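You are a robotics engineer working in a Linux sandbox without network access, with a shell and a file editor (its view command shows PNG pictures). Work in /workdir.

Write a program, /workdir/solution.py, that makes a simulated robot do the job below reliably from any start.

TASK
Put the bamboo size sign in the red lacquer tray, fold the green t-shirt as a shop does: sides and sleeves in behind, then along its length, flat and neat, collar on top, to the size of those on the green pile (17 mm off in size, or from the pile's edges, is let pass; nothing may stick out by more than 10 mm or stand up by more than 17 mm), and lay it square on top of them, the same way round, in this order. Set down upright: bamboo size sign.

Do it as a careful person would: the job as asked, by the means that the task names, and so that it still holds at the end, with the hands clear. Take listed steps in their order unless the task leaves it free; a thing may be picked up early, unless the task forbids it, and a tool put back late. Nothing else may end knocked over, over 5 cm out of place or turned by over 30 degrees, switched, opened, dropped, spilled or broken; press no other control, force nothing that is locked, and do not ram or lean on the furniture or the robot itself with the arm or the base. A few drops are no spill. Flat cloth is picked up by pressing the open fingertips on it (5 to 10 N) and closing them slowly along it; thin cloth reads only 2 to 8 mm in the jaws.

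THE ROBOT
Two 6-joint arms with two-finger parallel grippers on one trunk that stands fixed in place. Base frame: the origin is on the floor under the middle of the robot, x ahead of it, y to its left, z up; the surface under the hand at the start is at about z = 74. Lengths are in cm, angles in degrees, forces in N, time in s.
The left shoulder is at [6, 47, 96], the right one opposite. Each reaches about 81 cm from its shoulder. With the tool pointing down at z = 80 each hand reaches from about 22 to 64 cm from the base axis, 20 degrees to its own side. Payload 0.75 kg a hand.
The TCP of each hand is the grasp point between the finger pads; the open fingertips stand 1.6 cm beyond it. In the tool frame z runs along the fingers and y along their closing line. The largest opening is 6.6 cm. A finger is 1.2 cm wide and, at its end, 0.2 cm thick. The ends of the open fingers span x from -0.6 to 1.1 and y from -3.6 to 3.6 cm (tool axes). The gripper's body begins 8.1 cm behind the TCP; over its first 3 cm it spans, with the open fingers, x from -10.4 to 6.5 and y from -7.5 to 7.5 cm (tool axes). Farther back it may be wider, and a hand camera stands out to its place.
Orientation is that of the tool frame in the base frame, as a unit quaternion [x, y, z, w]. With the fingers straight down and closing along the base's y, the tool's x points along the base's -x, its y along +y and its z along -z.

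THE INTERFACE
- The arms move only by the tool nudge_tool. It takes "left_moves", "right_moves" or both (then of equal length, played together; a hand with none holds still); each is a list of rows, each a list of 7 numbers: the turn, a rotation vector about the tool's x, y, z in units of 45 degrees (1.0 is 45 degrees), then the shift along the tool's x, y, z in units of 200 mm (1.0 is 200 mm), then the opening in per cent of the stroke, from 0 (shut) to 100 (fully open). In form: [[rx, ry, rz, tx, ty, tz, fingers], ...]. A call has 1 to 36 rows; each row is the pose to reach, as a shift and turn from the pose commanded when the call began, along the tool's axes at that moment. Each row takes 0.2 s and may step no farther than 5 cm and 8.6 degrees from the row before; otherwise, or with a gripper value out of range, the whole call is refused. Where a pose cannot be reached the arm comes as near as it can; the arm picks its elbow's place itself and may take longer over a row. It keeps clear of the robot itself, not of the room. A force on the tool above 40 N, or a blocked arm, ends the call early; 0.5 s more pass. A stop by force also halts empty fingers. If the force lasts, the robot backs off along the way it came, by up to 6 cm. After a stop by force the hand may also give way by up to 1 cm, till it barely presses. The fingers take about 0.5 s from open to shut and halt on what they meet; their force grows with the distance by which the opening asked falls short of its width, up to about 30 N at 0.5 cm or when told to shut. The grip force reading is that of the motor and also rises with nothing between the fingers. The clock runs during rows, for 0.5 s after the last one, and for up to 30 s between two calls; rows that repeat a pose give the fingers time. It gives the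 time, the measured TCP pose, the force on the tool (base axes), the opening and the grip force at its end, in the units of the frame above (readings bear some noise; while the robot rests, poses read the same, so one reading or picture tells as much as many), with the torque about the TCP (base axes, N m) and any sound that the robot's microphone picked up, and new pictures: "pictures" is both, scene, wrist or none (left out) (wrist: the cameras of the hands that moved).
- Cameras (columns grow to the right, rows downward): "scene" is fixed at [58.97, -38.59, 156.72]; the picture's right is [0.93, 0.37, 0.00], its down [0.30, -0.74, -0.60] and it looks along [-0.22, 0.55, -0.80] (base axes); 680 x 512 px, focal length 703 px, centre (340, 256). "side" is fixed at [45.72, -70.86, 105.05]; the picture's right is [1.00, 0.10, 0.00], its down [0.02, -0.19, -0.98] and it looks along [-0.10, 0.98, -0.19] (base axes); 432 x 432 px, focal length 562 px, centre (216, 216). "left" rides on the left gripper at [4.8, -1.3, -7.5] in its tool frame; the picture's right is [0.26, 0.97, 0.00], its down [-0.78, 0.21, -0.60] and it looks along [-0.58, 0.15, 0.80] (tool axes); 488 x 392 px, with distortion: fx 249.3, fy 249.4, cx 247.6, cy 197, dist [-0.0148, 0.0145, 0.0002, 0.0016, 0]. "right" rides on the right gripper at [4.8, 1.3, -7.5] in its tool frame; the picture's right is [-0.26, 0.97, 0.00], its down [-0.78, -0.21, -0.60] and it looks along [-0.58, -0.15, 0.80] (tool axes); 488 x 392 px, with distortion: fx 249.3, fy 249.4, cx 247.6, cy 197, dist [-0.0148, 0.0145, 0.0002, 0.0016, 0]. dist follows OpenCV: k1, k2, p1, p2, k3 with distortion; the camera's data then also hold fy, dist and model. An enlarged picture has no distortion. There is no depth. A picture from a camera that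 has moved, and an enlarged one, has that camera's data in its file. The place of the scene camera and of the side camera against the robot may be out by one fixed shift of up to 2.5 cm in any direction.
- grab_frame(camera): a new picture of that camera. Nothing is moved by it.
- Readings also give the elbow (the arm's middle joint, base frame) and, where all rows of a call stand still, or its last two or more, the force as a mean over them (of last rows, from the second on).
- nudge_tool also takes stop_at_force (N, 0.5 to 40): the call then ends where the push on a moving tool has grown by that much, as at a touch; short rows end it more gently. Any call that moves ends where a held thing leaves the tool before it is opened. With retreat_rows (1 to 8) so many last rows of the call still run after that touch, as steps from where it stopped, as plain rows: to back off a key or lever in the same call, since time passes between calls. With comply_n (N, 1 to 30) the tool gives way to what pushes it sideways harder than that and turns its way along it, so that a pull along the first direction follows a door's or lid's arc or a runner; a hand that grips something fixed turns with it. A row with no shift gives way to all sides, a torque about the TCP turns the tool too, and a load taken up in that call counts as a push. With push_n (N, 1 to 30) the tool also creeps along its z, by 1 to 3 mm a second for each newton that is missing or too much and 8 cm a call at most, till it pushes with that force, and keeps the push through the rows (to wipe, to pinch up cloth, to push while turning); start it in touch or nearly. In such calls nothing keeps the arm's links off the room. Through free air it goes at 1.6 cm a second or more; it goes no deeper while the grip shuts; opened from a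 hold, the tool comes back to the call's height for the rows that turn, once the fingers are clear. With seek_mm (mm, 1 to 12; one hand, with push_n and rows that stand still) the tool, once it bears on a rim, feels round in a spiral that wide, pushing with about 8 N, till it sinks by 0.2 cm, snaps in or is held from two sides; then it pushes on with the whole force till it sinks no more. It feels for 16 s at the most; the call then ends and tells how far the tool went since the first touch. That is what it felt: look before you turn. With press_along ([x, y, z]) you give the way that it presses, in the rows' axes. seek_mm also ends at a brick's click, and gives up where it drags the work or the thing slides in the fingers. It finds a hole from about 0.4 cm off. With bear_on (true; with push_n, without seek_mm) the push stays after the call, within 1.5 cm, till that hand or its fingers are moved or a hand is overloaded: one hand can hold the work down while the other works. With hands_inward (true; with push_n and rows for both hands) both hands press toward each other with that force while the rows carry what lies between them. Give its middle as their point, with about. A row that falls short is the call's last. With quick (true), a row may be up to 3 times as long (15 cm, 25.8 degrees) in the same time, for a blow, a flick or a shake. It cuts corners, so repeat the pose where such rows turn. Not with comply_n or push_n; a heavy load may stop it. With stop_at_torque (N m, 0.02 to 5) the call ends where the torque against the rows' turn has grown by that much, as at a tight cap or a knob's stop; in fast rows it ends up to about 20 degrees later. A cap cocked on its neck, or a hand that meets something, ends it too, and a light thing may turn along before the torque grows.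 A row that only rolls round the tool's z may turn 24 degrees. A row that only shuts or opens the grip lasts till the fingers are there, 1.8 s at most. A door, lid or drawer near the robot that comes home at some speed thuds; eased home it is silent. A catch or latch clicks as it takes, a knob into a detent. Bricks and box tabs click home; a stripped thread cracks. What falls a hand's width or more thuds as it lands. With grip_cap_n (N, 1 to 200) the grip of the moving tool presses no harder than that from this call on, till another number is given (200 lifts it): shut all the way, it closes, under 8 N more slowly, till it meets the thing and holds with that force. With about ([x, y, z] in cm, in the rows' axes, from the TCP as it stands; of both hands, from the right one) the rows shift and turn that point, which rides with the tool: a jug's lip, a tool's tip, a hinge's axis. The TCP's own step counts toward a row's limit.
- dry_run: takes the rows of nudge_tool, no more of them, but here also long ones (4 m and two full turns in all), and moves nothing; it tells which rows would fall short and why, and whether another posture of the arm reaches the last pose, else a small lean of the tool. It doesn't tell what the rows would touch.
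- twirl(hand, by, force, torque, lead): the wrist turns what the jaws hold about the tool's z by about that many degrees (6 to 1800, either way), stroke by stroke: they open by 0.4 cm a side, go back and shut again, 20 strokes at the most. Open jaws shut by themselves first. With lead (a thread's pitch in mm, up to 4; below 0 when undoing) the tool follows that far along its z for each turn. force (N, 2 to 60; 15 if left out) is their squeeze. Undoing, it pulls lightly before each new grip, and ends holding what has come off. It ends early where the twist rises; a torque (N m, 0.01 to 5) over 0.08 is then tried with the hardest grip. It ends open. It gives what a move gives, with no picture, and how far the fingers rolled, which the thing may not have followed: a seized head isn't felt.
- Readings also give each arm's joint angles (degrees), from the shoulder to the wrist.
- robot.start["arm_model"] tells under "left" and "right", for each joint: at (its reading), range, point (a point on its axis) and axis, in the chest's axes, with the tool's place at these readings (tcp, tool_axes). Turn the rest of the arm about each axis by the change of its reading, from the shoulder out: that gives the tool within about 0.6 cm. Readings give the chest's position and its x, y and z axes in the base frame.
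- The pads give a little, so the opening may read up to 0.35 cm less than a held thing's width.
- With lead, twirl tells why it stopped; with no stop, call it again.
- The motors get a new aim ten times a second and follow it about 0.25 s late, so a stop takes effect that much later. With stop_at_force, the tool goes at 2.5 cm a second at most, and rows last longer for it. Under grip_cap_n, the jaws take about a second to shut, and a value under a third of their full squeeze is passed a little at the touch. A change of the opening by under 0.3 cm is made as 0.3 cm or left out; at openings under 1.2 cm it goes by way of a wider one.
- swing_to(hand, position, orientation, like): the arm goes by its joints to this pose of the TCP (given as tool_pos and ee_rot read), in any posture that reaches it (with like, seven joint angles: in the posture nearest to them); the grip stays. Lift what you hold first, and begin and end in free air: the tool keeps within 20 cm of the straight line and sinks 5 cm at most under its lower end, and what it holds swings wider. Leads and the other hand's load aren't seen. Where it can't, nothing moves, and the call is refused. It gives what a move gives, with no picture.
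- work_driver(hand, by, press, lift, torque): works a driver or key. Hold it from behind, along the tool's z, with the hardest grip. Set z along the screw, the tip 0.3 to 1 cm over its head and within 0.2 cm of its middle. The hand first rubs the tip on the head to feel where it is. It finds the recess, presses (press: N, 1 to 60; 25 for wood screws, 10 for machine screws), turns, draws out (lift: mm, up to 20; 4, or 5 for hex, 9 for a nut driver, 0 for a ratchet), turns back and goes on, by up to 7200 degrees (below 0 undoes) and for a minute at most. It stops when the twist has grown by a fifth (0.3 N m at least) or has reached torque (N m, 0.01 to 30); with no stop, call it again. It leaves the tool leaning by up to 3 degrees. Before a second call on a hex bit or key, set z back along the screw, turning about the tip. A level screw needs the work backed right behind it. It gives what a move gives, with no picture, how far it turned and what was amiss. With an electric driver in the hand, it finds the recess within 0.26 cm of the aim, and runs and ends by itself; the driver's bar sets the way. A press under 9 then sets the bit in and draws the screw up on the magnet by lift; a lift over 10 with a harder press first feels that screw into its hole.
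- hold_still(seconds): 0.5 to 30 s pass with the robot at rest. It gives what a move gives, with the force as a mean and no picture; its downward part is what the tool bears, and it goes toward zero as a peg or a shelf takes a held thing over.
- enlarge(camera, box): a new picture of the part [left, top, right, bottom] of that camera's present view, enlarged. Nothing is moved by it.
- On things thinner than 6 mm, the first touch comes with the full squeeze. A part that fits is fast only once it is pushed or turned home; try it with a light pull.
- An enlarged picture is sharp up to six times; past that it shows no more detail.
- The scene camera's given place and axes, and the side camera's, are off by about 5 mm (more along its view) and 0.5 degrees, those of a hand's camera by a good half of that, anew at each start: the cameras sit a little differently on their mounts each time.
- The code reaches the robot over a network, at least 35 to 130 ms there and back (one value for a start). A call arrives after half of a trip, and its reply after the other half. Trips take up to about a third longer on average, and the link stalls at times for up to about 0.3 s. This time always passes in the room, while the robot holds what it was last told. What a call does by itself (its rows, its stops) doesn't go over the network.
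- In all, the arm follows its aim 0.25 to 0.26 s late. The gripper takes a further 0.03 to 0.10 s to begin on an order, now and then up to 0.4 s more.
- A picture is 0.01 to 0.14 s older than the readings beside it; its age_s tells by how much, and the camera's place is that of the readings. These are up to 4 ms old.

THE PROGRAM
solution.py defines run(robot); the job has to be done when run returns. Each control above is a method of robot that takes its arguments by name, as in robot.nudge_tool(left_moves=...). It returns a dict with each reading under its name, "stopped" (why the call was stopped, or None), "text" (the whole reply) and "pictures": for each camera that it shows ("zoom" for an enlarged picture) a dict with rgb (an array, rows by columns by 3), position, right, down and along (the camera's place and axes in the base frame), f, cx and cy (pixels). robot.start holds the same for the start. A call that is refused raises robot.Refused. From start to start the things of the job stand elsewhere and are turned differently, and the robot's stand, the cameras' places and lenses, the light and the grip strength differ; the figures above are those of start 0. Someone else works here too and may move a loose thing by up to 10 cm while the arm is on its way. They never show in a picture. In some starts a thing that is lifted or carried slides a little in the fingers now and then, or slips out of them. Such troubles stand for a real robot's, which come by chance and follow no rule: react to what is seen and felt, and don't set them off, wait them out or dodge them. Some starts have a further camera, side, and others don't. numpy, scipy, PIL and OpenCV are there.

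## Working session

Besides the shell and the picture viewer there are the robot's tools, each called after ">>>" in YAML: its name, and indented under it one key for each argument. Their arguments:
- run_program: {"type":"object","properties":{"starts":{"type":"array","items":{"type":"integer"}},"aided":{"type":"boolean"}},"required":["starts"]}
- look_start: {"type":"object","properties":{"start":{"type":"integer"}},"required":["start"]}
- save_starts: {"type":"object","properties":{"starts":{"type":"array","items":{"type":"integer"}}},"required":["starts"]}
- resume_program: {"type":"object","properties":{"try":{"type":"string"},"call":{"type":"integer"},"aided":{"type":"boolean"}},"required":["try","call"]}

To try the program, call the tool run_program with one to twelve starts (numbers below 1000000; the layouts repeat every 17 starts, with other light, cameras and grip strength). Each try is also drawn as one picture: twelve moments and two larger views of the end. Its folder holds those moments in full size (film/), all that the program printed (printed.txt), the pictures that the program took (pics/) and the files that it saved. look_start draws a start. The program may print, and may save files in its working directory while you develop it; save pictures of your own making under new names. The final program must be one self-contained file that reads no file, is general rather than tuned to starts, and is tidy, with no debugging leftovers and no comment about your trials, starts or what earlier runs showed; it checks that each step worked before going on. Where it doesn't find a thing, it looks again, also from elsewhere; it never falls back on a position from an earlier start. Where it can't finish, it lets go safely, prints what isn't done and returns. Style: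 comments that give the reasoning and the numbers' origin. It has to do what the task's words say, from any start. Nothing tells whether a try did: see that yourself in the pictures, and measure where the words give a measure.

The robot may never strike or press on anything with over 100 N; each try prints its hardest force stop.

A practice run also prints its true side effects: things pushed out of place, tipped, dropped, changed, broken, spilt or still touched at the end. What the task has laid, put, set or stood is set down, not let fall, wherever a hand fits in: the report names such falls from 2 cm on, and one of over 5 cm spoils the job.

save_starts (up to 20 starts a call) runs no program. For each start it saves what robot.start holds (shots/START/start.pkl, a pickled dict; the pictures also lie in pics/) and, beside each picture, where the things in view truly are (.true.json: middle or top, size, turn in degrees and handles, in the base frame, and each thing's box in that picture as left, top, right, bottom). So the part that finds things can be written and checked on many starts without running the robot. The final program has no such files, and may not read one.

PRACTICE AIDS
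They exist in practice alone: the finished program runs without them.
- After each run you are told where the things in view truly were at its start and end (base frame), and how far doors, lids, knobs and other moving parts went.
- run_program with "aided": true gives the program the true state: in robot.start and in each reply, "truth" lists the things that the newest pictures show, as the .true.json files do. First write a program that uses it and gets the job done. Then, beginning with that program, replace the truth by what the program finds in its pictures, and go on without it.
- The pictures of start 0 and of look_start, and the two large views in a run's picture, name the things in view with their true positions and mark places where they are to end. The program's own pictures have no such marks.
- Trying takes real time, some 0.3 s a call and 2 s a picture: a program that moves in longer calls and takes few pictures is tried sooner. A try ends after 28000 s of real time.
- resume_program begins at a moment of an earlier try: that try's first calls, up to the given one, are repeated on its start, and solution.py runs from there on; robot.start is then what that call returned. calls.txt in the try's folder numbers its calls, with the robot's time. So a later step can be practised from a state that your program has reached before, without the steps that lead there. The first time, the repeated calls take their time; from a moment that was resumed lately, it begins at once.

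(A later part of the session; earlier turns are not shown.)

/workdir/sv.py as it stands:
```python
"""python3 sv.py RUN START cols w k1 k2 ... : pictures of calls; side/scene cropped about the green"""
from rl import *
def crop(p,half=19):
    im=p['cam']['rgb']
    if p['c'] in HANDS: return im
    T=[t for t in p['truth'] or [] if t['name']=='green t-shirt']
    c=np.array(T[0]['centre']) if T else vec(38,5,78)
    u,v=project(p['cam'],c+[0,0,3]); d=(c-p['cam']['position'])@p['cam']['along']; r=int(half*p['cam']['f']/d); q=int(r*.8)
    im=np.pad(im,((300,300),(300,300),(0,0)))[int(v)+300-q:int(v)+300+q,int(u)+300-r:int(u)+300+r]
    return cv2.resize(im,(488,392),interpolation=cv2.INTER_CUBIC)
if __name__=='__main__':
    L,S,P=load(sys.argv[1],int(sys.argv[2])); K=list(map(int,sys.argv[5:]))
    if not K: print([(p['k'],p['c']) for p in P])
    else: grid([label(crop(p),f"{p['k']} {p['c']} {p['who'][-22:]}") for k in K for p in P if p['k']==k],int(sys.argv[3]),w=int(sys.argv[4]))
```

View /workdir/v/a.jpg

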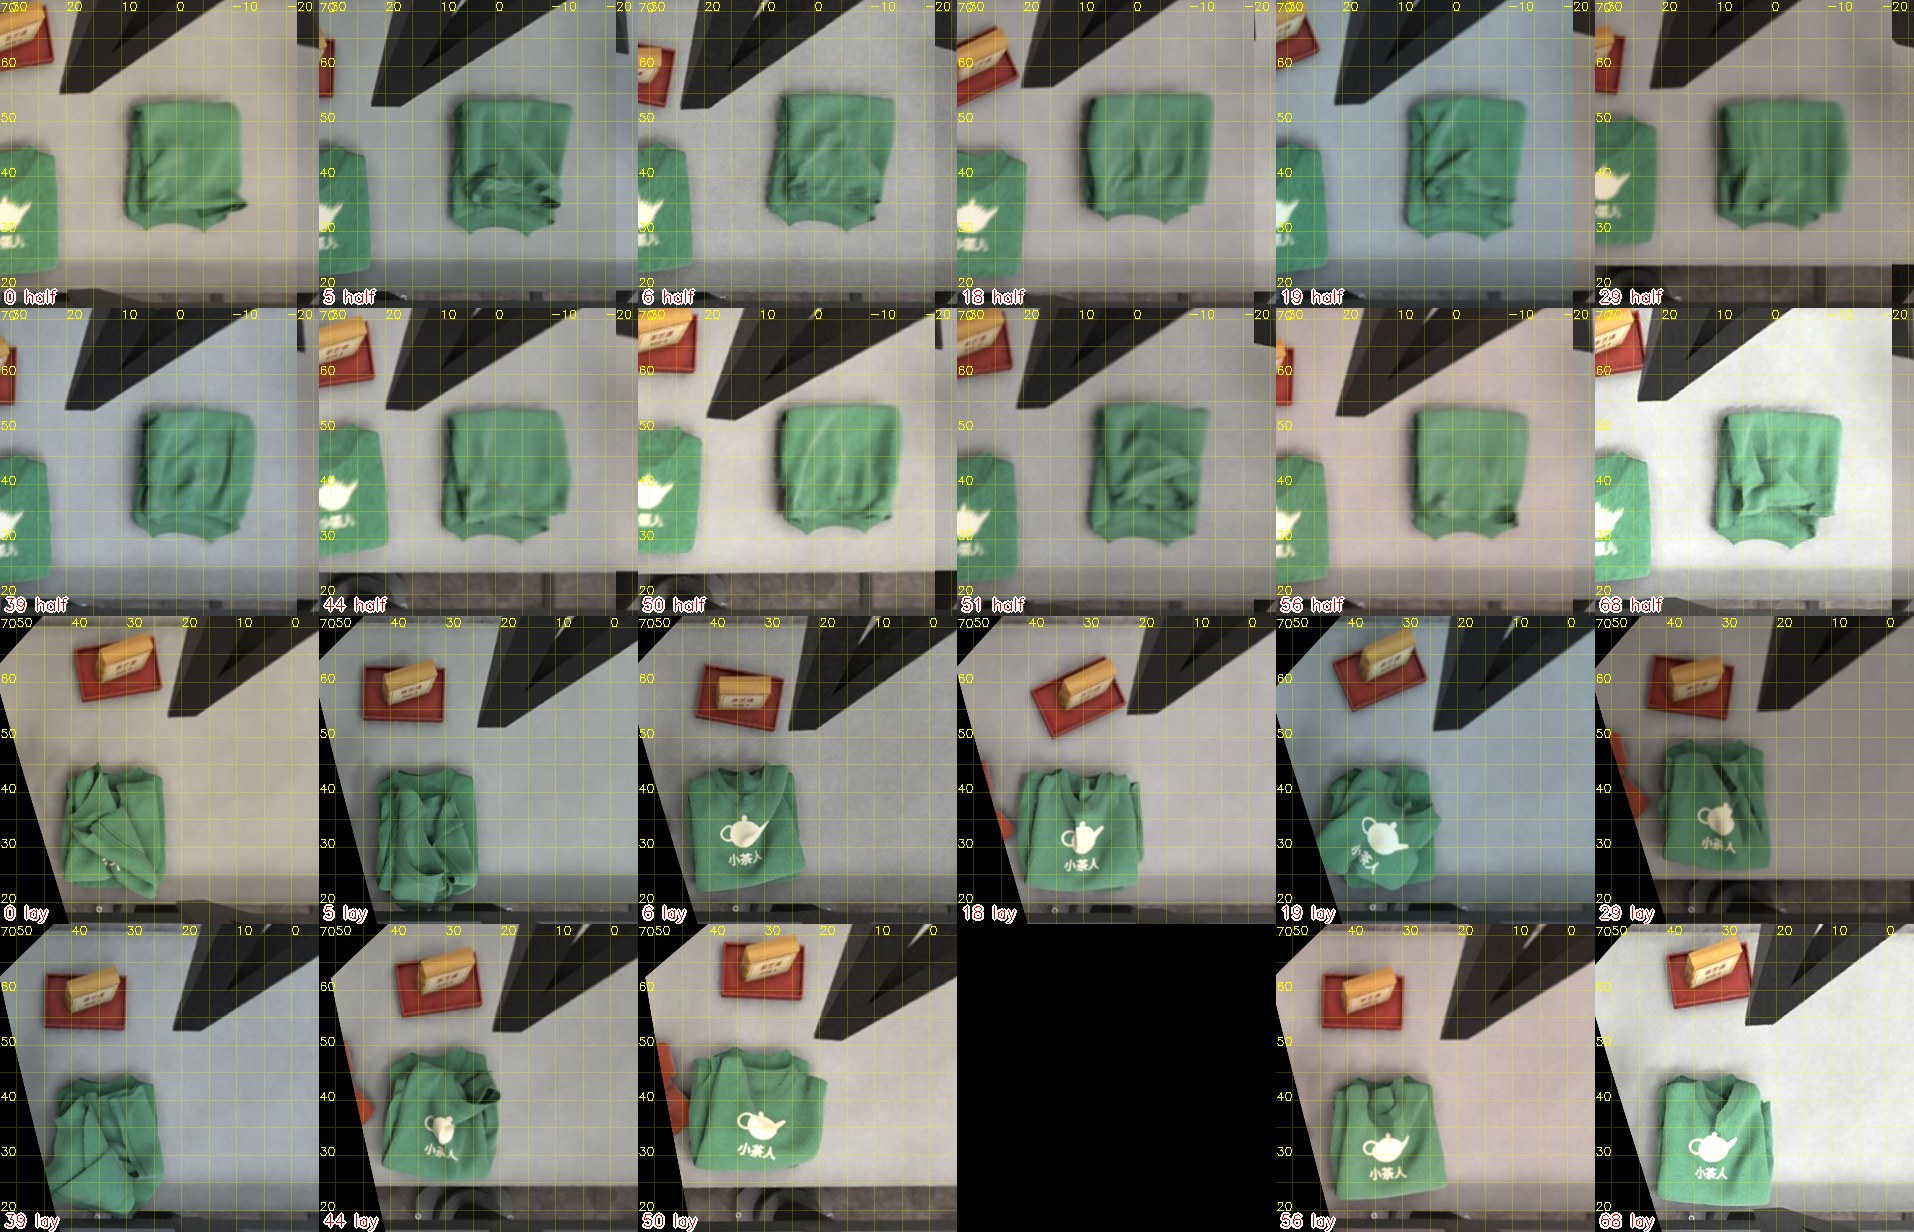

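```bash
cd /workdir && for i in 0 5 6 18 19 29 39 44 50 56 68; do echo -n "$i: "; awk '/== lay_on_pile/,0' runs/014_start$i/log.txt | grep -E "run.attempt.lay_on_pile|attempt.lay_on_pile t=" | head -1 | sed 's/F=\[[^]]*\]//g' | cut -d'|' -f2-; done; awk '/== lay_on_pile/,0' runs/014_start68/log.txt | cut -c1-220; tail -5 runs/014_start51/log.txt | cut -c1-200; cat who.py; python3 who.py 014 6 325 'clamp_sides.clamp.snap:right:-2,clamp_sides.clamp.snap:right:-1,clamp_sides.clamp.snap:left:-2,clamp_sides.clamp.snap:left:-1,lay_on_pile.snap:left:0,lay_on_pile.snap:right:0' 68 18 56 39 44
```

```text
0:  l [44.5, 4.7, 96.9]  w=0.75 g=18 | r [42.5, -7.3, 97.3]  w=0.38 g=30
5:  l [44.9, 5.0, 96.2]  w=0.41 g=30 | r [44.2, -8.0, 96.4]  w=0.3 g=33
6:  l [46.6, 4.0, 95.7]  w=0.67 g=13 | r [46.0, -8.0, 96.1]  w=0.67 g=14
18:  l [44.5, 4.7, 97.2]  w=0.78 g=8 | r [44.7, -5.7, 97.2]  w=0.78 g=10
19:  l [47.2, 2.5, 94.6]  w=0.64 g=20 | r [46.2, -7.0, 94.8]  w=0.64 g=12
29:  l [42.8, 6.7, 97.2]  w=0.61 g=16 | r [43.4, -5.5, 97.1]  w=0.74 g=4
39:  l [43.8, 3.6, 96.5]  w=0.47 g=24 | r [43.5, -8.5, 96.9]  w=0.35 g=27
44:  l [45.7, 4.9, 94.3]  w=0.62 g=13 | r [45.8, -6.5, 94.8]  w=0.7 g=16
50:  l [43.7, 4.0, 96.9]  w=0.55 g=33 | r [43.9, -10.5, 97.6]  w=0.31 g=33
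56:  l [44.3, 4.9, 96.6]  w=0.33 g=33 | r [44.0, -9.3, 96.9]  w=0.3 g=33
68:  l [45.0, 6.4, 95.7]  w=0.49 g=21 | r [44.2, -6.5, 95.5]  w=0.63 g=4
== lay_on_pile (after call 103) cpu=2.5
  # packet [41.27, 0.17, 177.15] [22.8, 18.56] [9.58, 8.74] [9.55, 9.25] [11.54, 11.62]
[104] clamp.hover.travel t=135.0 | r [36.1, -8.7, 84.4] F=[-5, -6, 0] w=4.93 g=0
[105] clamp_sides.clamp.hover t=136.5 | r [36.4, -8.5, 77.9] F=[1, 2, 2] w=4.93 g=0
  # hand error right [-0.01, -0.28, 0.09, 0.31, -0.12, -1.51] [0.23, 0.0, 0.0]
[107] clamp.press.shift t=139.3 | r [36.6, -8.3, 74.6] F=[-4, -3, 7] w=4.9 g=0
[109] clamp_sides.clamp.shut t=141.2 | r [37.5, -5.9, 74.7] F=[-4, -9, 9] w=0.73 g=7
[111] attempt.lay_on_pile.clamp_sides t=143.1 | r [36.9, -6.5, 75.0] F=[3, 3, -3] w=0.66 g=5
[112] clamp.hover.travel t=145.1 | l [37.1, 8.9, 84.3] F=[-5, 6, 2] w=4.87 g=0
[113] clamp_sides.clamp.hover t=146.5 | l [37.8, 8.3, 77.9] F=[0, 0, 3] w=4.87 g=0
  # hand error left [0.22, -0.25, -0.17, -0.6, -0.23, 2.49] [0.27, 0.0, 0.0]
[115] clamp.press.shift t=149.3 | l [37.5, 9.1, 74.3] F=[-4, 4, 10] w=4.83 g=0
[117] clamp_sides.clamp.shut t=151.3 | l [37.9, 6.8, 74.5] F=[-3, 5, 10] w=0.49 g=21
[119] attempt.lay_on_pile.clamp_sides t=152.5 | l [37.9, 6.8, 74.5] F=[5, -6, -1] w=0.49 g=21
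[120] attempt.lay_on_pile.check_grip t=153.3 | l [37.9, 6.8, 74.5] F=[5, -7, 0] w=0.49 g=22 | r [36.9, -6.6, 75.0] F=[3, 3, -2] w=0.66 g=5
[121] attempt.lay_on_pile t=157.6 | l [45.0, 6.4, 95.7] F=[-1, 0, -4] w=0.49 g=21 | r [44.2, -6.5, 95.5] F=[-1, 1, -4] w=0.63 g=4
[126] attempt.lay_on_pile t=163.6 | l [21.2, 37.5, 96.9] F=[-2, -3, 0] w=0.49 g=21 | r [23.0, 24.5, 96.0] F=[-3, -10, 2] w=0.59 g=4
  # both 13.0 [35.02, 25.62, 84.85]
[131] attempt.lay_on_pile t=168.0 | l [33.9, 37.9, 84.9] F=[-3, -1, 0] w=0.49 g=22 | r [34.2, 25.4, 83.7] F=[-3, -7, 6] w=0.59 g=3
  # lag [0.02, 0.86, -0.01] [0.83, 0.24, 1.13]
[134] attempt.lay_on_pile t=169.7 | r [34.2, 25.4, 83.7] F=[0, -1, 0] w=3.01 g=0
[135] attempt.lay_on_pile t=171.1 | r [34.8, 20.4, 82.4] F=[4, 10, -6] w=3.01 g=0
[138] attempt.lay_on_pile t=172.8 | l [36.0, 38.0, 79.8] F=[-1, 0, -4] w=0.49 g=22
[141] attempt.lay_on_pile.let_go t=174.2 | l [36.1, 38.1, 79.7] F=[-1, 0, -2] w=2.97 g=0
[143] lay_on_pile.let_go.carry t=176.3 | l [35.6, 44.0, 87.5] F=[0, 0, -4] w=2.97 g=0
[144] attempt.lay_on_pile t=178.0 | l [37.6, 42.0, 95.2] F=[-1, 0, -3] w=2.97 g=0 | r [30.3, 5.0, 95.0] F=[4, 7, 0] w=3.01 g=0
[145] lay_on_pile.look.travel t=181.0 | l [30.9, 38.8, 115.2] F=[-1, 1, -4] w=6.58 g=0 | r [40.2, -37.1, 114.0] F=[4, 1, 2] w=6.61 g=0
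                                                         ~~~~~~~^^^^^^^^^^^^^^^^^^^^^^^^^^^^^^^
  File "solution.py", line 382, in side_of
    raise Failed("an edge of the t-shirt is not where it should be")
<run_path>.Failed: an edge of the t-shirt is not where it should be

"""python3 who.py RUN cols w 'who:cam:index,...' starts : pictures chosen by caller name"""
from sv import *
run=int(sys.argv[1]); ims=[]
for i in list(map(int,sys.argv[5:])) or starts(run):
    L,S,P=load(run,i)
    for spec in sys.argv[4].split(','):
        w,c,n,*h=spec.split(':'); Q=[p for p in P if w in p['who'] and p['c']==c]
        try: p=Q[int(n)]; ims.append(label(crop(p,*map(float,h)),f"{i} #{p['k']}"))
        except IndexError: ims.append(np.zeros((392,488,3),np.uint8))
grid(ims,int(sys.argv[2]),w=int(sys.argv[3]))
```

View /workdir/v/a.jpg

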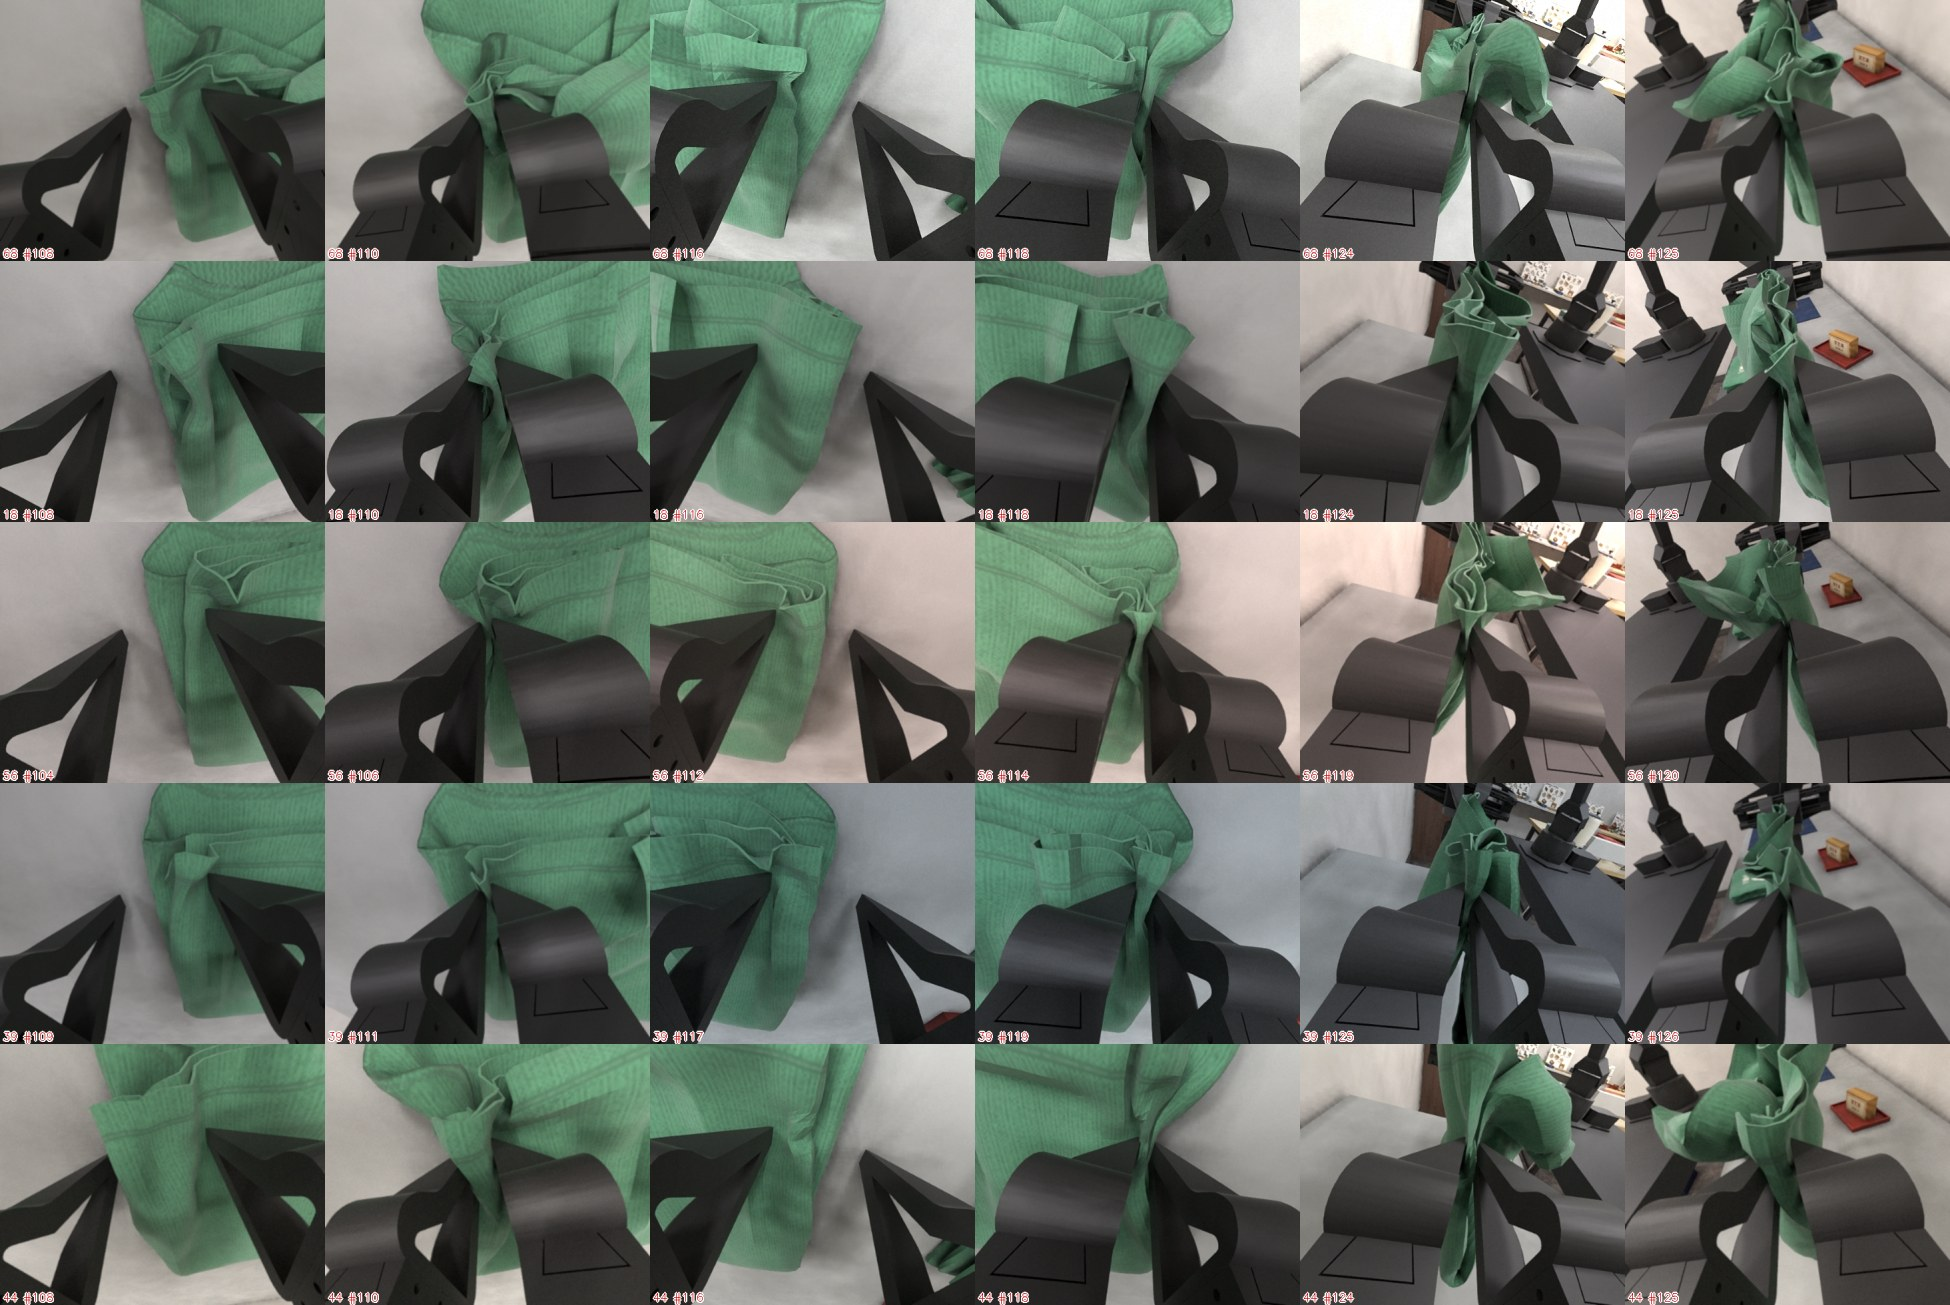

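```bash
cd /workdir && which gcc cc g++ clang tcc; nproc; python3 -c "import numba" ; cat > chain.py <<'E'
"""2-D hanging strip: where does its end land for given hand rows?"""
import numpy as np
def sim(R,L=21.,tau=0.12,damp=1.0,n=9,dt=0.001,c=2.0,T=None):
    R=np.array(R,float); B=len(R); l=L/n   # R: batch x rows x 2
    T=T or 0.2*R.shape[1]+0.5
    p=R[:,:1]+np.stack([np.zeros(n+1),-l*np.arange(n+1)],1); v=np.zeros_like(p); h=R[:,0].copy(); g=h.copy()
    touch=np.full((B,5),np.nan); far=np.full(B,-99.)
    for k in range(int(T/dt)):
        t=k*dt/0.2; i=min(int(t),R.shape[1]-2); a=R[:,i]+(R[:,i+1]-R[:,i])*min(t-i,1)
        g+=(a-g)*dt/(tau/2); h+=(g-h)*dt/(tau/2); far=np.maximum(far,h[:,0])
        d2=p[:,:-2]-2*p[:,1:-1]+p[:,2:]; f=np.zeros_like(p); f[:,:-2]-=d2; f[:,1:-1]+=2*d2; f[:,2:]-=d2
        v+=dt*(f*981*c**3/l**4-damp*v); v[...,1]-=981*dt; q=p+dt*v; q[:,0]=h
        for _ in range(6):
            for s in (0,1):
                d=q[:,s+1::2]-q[:,s:-1:2]; e=d*(1-l/np.linalg.norm(d,axis=2,keepdims=True))/2
                q[:,s:-1:2]+=e; q[:,s+1::2]-=e; q[:,0]=h
        pen=np.maximum(-q[...,1],0); new=(pen[:,-1]>0)&np.isnan(touch[:,0]); d=q[:,-1]-q[:,-2]
        touch[new]=np.column_stack([np.full(B,k*dt),q[:,-1,0],v[:,-1,0],v[:,-1,1],np.degrees(np.arctan2(d[:,0],-d[:,1]))])[new]
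        q[...,1]+=pen; dx=q[...,0]-p[...,0]; q[...,0]-=np.clip(dx,-.7*pen,.7*pen)
        v=(q-p)/dt; p=q
    return touch,p,far
if __name__=='__main__':
    D={'a':[(-10,3),(-5,2.5),(0,1.5),(-2,-3),(-5.5,-6.5),(-9,-10),(-9,-10)],
       'b':[(-14,3),(-7,2.5),(0,1.5),(-3,-5),(-8,-11),(-8,-11),(-8,-11)],
       'c':[(-14,3),(-7,2.5),(0,1.5),(-6,-6),(-10,-12),(-10,-12),(-10,-12)],
       'd':[(-14,3),(-7,2.5),(0,0),(-6,-9),(-10,-14),(-10,-14),(-10,-14)],
       'e':[(0,3),(-6,3),(-12,3),(-6,2.5),(0,1),(-5,-8),(-9,-13)],
       'f':[(0,3),(-4,3),(-8,3),(-4,2.5),(0,1),(-4,-6),(-8,-11)],
       'g':[(0,3),(-5,3),(-10,3),(-5,2.5),(0,0.5),(-3,-3.5),(-6,-7.5)],
       'h':[(0,3),(-7,3),(-14,3),(-7,2.5),(0,0),(-6,-11),(-9,-15)],
       'i':[(0,3),(-5,3),(-10,3),(-5,2.5),(0,0),(-2,-9),(-7,-13)]}
    R=np.array(list(D.values()),float)+[0,21]
    for tau,damp,L in ((.1,.5,21),(.2,.5,21),(.2,3,21),(.2,.5,19.5),(.2,.5,22.5)):
        t,p,far=sim(R,L=L,tau=tau,damp=damp); print('tau',tau,'damp',damp,'L',L)
        for n,a,b,f in zip(D,t,p,far): print('  ',n,'t x vx vz angle',a.round(1),'end',b[-1,0].round(1),'hand',f.round(1))
E
time python3 chain.py
```

```text
2
tau 0.1 damp 0.5 L 21
   a t x vx vz angle [ 0.6  4.4 37.9 -9.5  9.1] end 3.6 hand -0.9
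   b t x vx vz angle [  0.6   3.9  59.6 -10.7  10.8] end 4.3 hand -1.3
   c t x vx vz angle [ 0.6  3.7 59.5 -7.7 10.4] end 3.4 hand -1.7
   d t x vx vz angle [  0.5  -2.5  77.4 -28.6   1.4] end -0.0 hand -1.7
   e t x vx vz angle [  0.9  -0.7 133.8 -26.1   7.3] end 1.5 hand 0.0
   f t x vx vz angle [  0.9   1.4  84.7 -16.5  11.5] end 1.2 hand 0.0
   g t x vx vz angle [  1.2   8.7 -55.2 -49.3  57.7] end 1.1 hand 0.0
   h t x vx vz angle [  0.9  -5.4 154.3 -65.2 -14.7] end 1.7 hand 0.0
   i t x vx vz angle [  0.9  -3.5 113.1 -41.   -6.5] end 0.1 hand 0.0
tau 0.2 damp 0.5 L 21
   a t x vx vz angle [  0.7   2.6  35.2 -10.4  10.9] end 2.9 hand -1.8
   b t x vx vz angle [  0.6   1.1  57.  -13.8   5.2] end 0.7 hand -2.5
   c t x vx vz angle [  0.6   0.5  57.9 -13.8   4. ] end -1.1 hand -3.4
   d t x vx vz angle [  0.5  -4.   60.1 -25.1  -3.4] end -2.6 hand -3.4
   e t x vx vz angle [  1.   -2.9  96.3 -26.9  -1.9] end 0.5 hand 0.0
   f t x vx vz angle [  1.   -0.6  63.8 -18.4   2.6] end 0.4 hand 0.0
   g t x vx vz angle [  1.2   7.8 -11.7 -18.8  41.4] end 2.2 hand 0.0
   h t x vx vz angle [  0.9  -6.7 107.8 -46.3 -14. ] end -2.0 hand 0.0
   i t x vx vz angle [  0.9  -4.4  79.2 -32.8  -8. ] end -1.3 hand 0.0
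tau 0.2 damp 3 L 21
   a t x vx vz angle [  0.6  -1.   33.4 -16.5  -2.5] end -0.3 hand -1.8
   b t x vx vz angle [  0.6  -3.1  46.4 -23.1  -7.6] end -2.3 hand -2.5
   c t x vx vz angle [  0.6  -3.7  46.2 -24.4  -8.4] end -2.0 hand -3.4
   d t x vx vz angle [  0.5  -6.2  44.7 -29.3 -11.7] end -4.1 hand -3.4
   e t x vx vz angle [  1.   -5.8  55.5 -34.7 -14.1] end -3.5 hand 0.0
   f t x vx vz angle [  1.   -3.4  38.9 -25.3  -8.2] end -2.4 hand 0.0
   g t x vx vz angle [  1.   -3.3  50.8 -19.3  -8.3] end -2.0 hand 0.0
   h t x vx vz angle [  0.9  -8.4  60.  -44.3 -20.8] end -5.8 hand 0.0
   i t x vx vz angle [  0.9  -6.   45.5 -33.1 -14.4] end -4.1 hand 0.0
tau 0.2 damp 0.5 L 19.5
   a t x vx vz angle [  0.8   3.8 -17.8 -21.5  27.6] end 0.8 hand -1.8
   b t x vx vz angle [  0.8   5.7  -4.9 -22.7  39.3] end 2.7 hand -2.5
   c t x vx vz angle [  0.8   4.8 -19.7 -29.4  48.4] end 1.4 hand -3.4
   d t x vx vz angle [  0.6   0.6  56.5 -19.5   4.7] end -0.0 hand -3.4
   e t x vx vz angle [  1.2   7.7 -21.8 -31.8  54.5] end 3.3 hand 0.0
   f t x vx vz angle [  1.1   5.8   2.4 -17.3  36.3] end 2.4 hand 0.0
   g t x vx vz angle [  1.2   5.5 -48.3 -40.2  41.9] end -0.6 hand 0.0
   h t x vx vz angle [  1.    0.7 101.4 -15.1  11.7] end 1.5 hand 0.0
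   i t x vx vz angle [  1.    1.6  70.3 -20.1  10.8] end 2.6 hand 0.0
tau 0.2 damp 0.5 L 22.5
   a t x vx vz angle [  0.5  -3.3  43.9 -13.1  -3.2] end -2.8 hand -1.8
   b t x vx vz angle [  0.5  -5.2  60.3 -17.8  -5.6] end -2.6 hand -2.5
   c t x vx vz angle [  0.5  -5.5  59.7 -19.   -6.1] end -2.2 hand -3.4
   d t x vx vz angle [  0.5  -8.2  54.  -20.6 -12.1] end -5.5 hand -3.4
   e t x vx vz angle [  0.9  -8.1  87.1 -40.  -19.8] end -3.2 hand 0.0
   f t x vx vz angle [  0.9  -5.8  59.  -25.3 -13.8] end -3.6 hand 0.0
   g t x vx vz angle [  0.9  -6.9  75.8 -27.4 -16.7] end -1.9 hand 0.0
   h t x vx vz angle [  0.9 -10.6  93.  -53.8 -28.3] end -4.9 hand 0.0
   i t x vx vz angle [  0.9  -8.5  67.1 -35.3 -21.5] end -4.9 hand 0.0which: no gcc in (/usr/local/sbin:/usr/local/bin:/usr/sbin:/usr/bin:/sbin:/bin)
which: no cc in (/usr/local/sbin:/usr/local/bin:/usr/sbin:/usr/bin:/sbin:/bin)
which: no g++ in (/usr/local/sbin:/usr/local/bin:/usr/sbin:/usr/bin:/sbin:/bin)
which: no clang in (/usr/local/sbin:/usr/local/bin:/usr/sbin:/usr/bin:/sbin:/bin)
which: no tcc in (/usr/local/sbin:/usr/local/bin:/usr/sbin:/usr/bin:/sbin:/bin)
Traceback (most recent call last):
  File "<string>", line 1, in <module>
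    import numba
ModuleNotFoundError: No module named 'numba'

real	0m1.730s
user	0m1.811s
sys	0m0.016s
```

```bash
cd /workdir; python3 who.py 014 6 325 'half.clamp.snap:left:0,half.clamp.snap:left:1,attempt.fold_in_half.snap:scene:0,attempt.fold_in_half.snap:scene:1,half.let_go.snap:side:0,attempt.fold_in_half.snap:side:-1' 0 5 6 19 51 56; cat sv.py rl.py
```

```text
"""python3 sv.py RUN START cols w k1 k2 ... : pictures of calls; side/scene cropped about the green"""
from rl import *
def crop(p,half=19):
    im=p['cam']['rgb']
    if p['c'] in HANDS: return im
    T=[t for t in p['truth'] or [] if t['name']=='green t-shirt']
    c=np.array(T[0]['centre']) if T else vec(38,5,78)
    u,v=project(p['cam'],c+[0,0,3]); d=(c-p['cam']['position'])@p['cam']['along']; r=int(half*p['cam']['f']/d); q=int(r*.8)
    im=np.pad(im,((300,300),(300,300),(0,0)))[int(v)+300-q:int(v)+300+q,int(u)+300-r:int(u)+300+r]
    return cv2.resize(im,(488,392),interpolation=cv2.INTER_CUBIC)
if __name__=='__main__':
    L,S,P=load(sys.argv[1],int(sys.argv[2])); K=list(map(int,sys.argv[5:]))
    if not K: print([(p['k'],p['c']) for p in P])
    else: grid([label(crop(p),f"{p['k']} {p['c']} {p['who'][-22:]}") for k in K for p in P if p['k']==k],int(sys.argv[3]),w=int(sys.argv[4]))
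"""read a run's log"""
import pickle,glob,sys
from c2 import *
from vis import top,project
def load(run,i):
    d=sorted(glob.glob(f'runs/{int(run):03}_start{i}'))[0]
    L,S=pickle.load(open(d+'/log.pkl','rb')); out=[]; last={}
    for k,(who,kw,rep) in enumerate(L):
        last={**last,**rep}
        for c,cam in (rep.get('pictures') or {}).items(): out.append(dict(k=k,c=c,cam=cam,truth=rep.get('truth'),r=last,who=who))
    return L,S,out
def starts(run): return sorted(int(d.split('start')[-1]) for d in glob.glob(f'runs/{int(run):03}_start*'))
def grid(ims,cols,name='v/a.jpg',w=None):
    if w: ims=[cv2.resize(i,(w,int(w*i.shape[0]/i.shape[1])),interpolation=cv2.INTER_AREA) for i in ims]
    H=max(i.shape[0] for i in ims); W=max(i.shape[1] for i in ims)
    ims=[np.pad(i,((0,H-i.shape[0]),(0,W-i.shape[1]),(0,0))) for i in ims]
    ims+=[np.zeros_like(ims[0])]*(-len(ims)%cols)
    Image.fromarray(np.vstack([np.hstack(ims[k:k+cols]) for k in range(0,len(ims),cols)])).save(name,quality=88)
def label(im,t):
    im=np.ascontiguousarray(im); cv2.putText(im,str(t),(4,im.shape[0]-6),0,.55,(255,255,255),3); cv2.putText(im,str(t),(4,im.shape[0]-6),0,.55,(200,0,0),1); return im
def mkview(p,st=None,fitted=False):
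    c=p['c']; g=st['grey'][c] if st and c in st['grey'] else table_colour(p['cam'])
    piv=tip(p['r'],c) if c in HANDS else np.array(p['cam']['position'],float)
    if fitted: return View(p['cam'],g,piv,(.03,.05),st['errors'][c])
    return View(p['cam'],g,piv,(.6,2.5) if c in HANDS else (1.3,.5))

def tp(v,**k):
    o,ax=v.camera(); cam={**v.picture,'position':o,'right':ax[:,0],'down':ax[:,1],'along':ax[:,2]}; return top(cam,**k)
```

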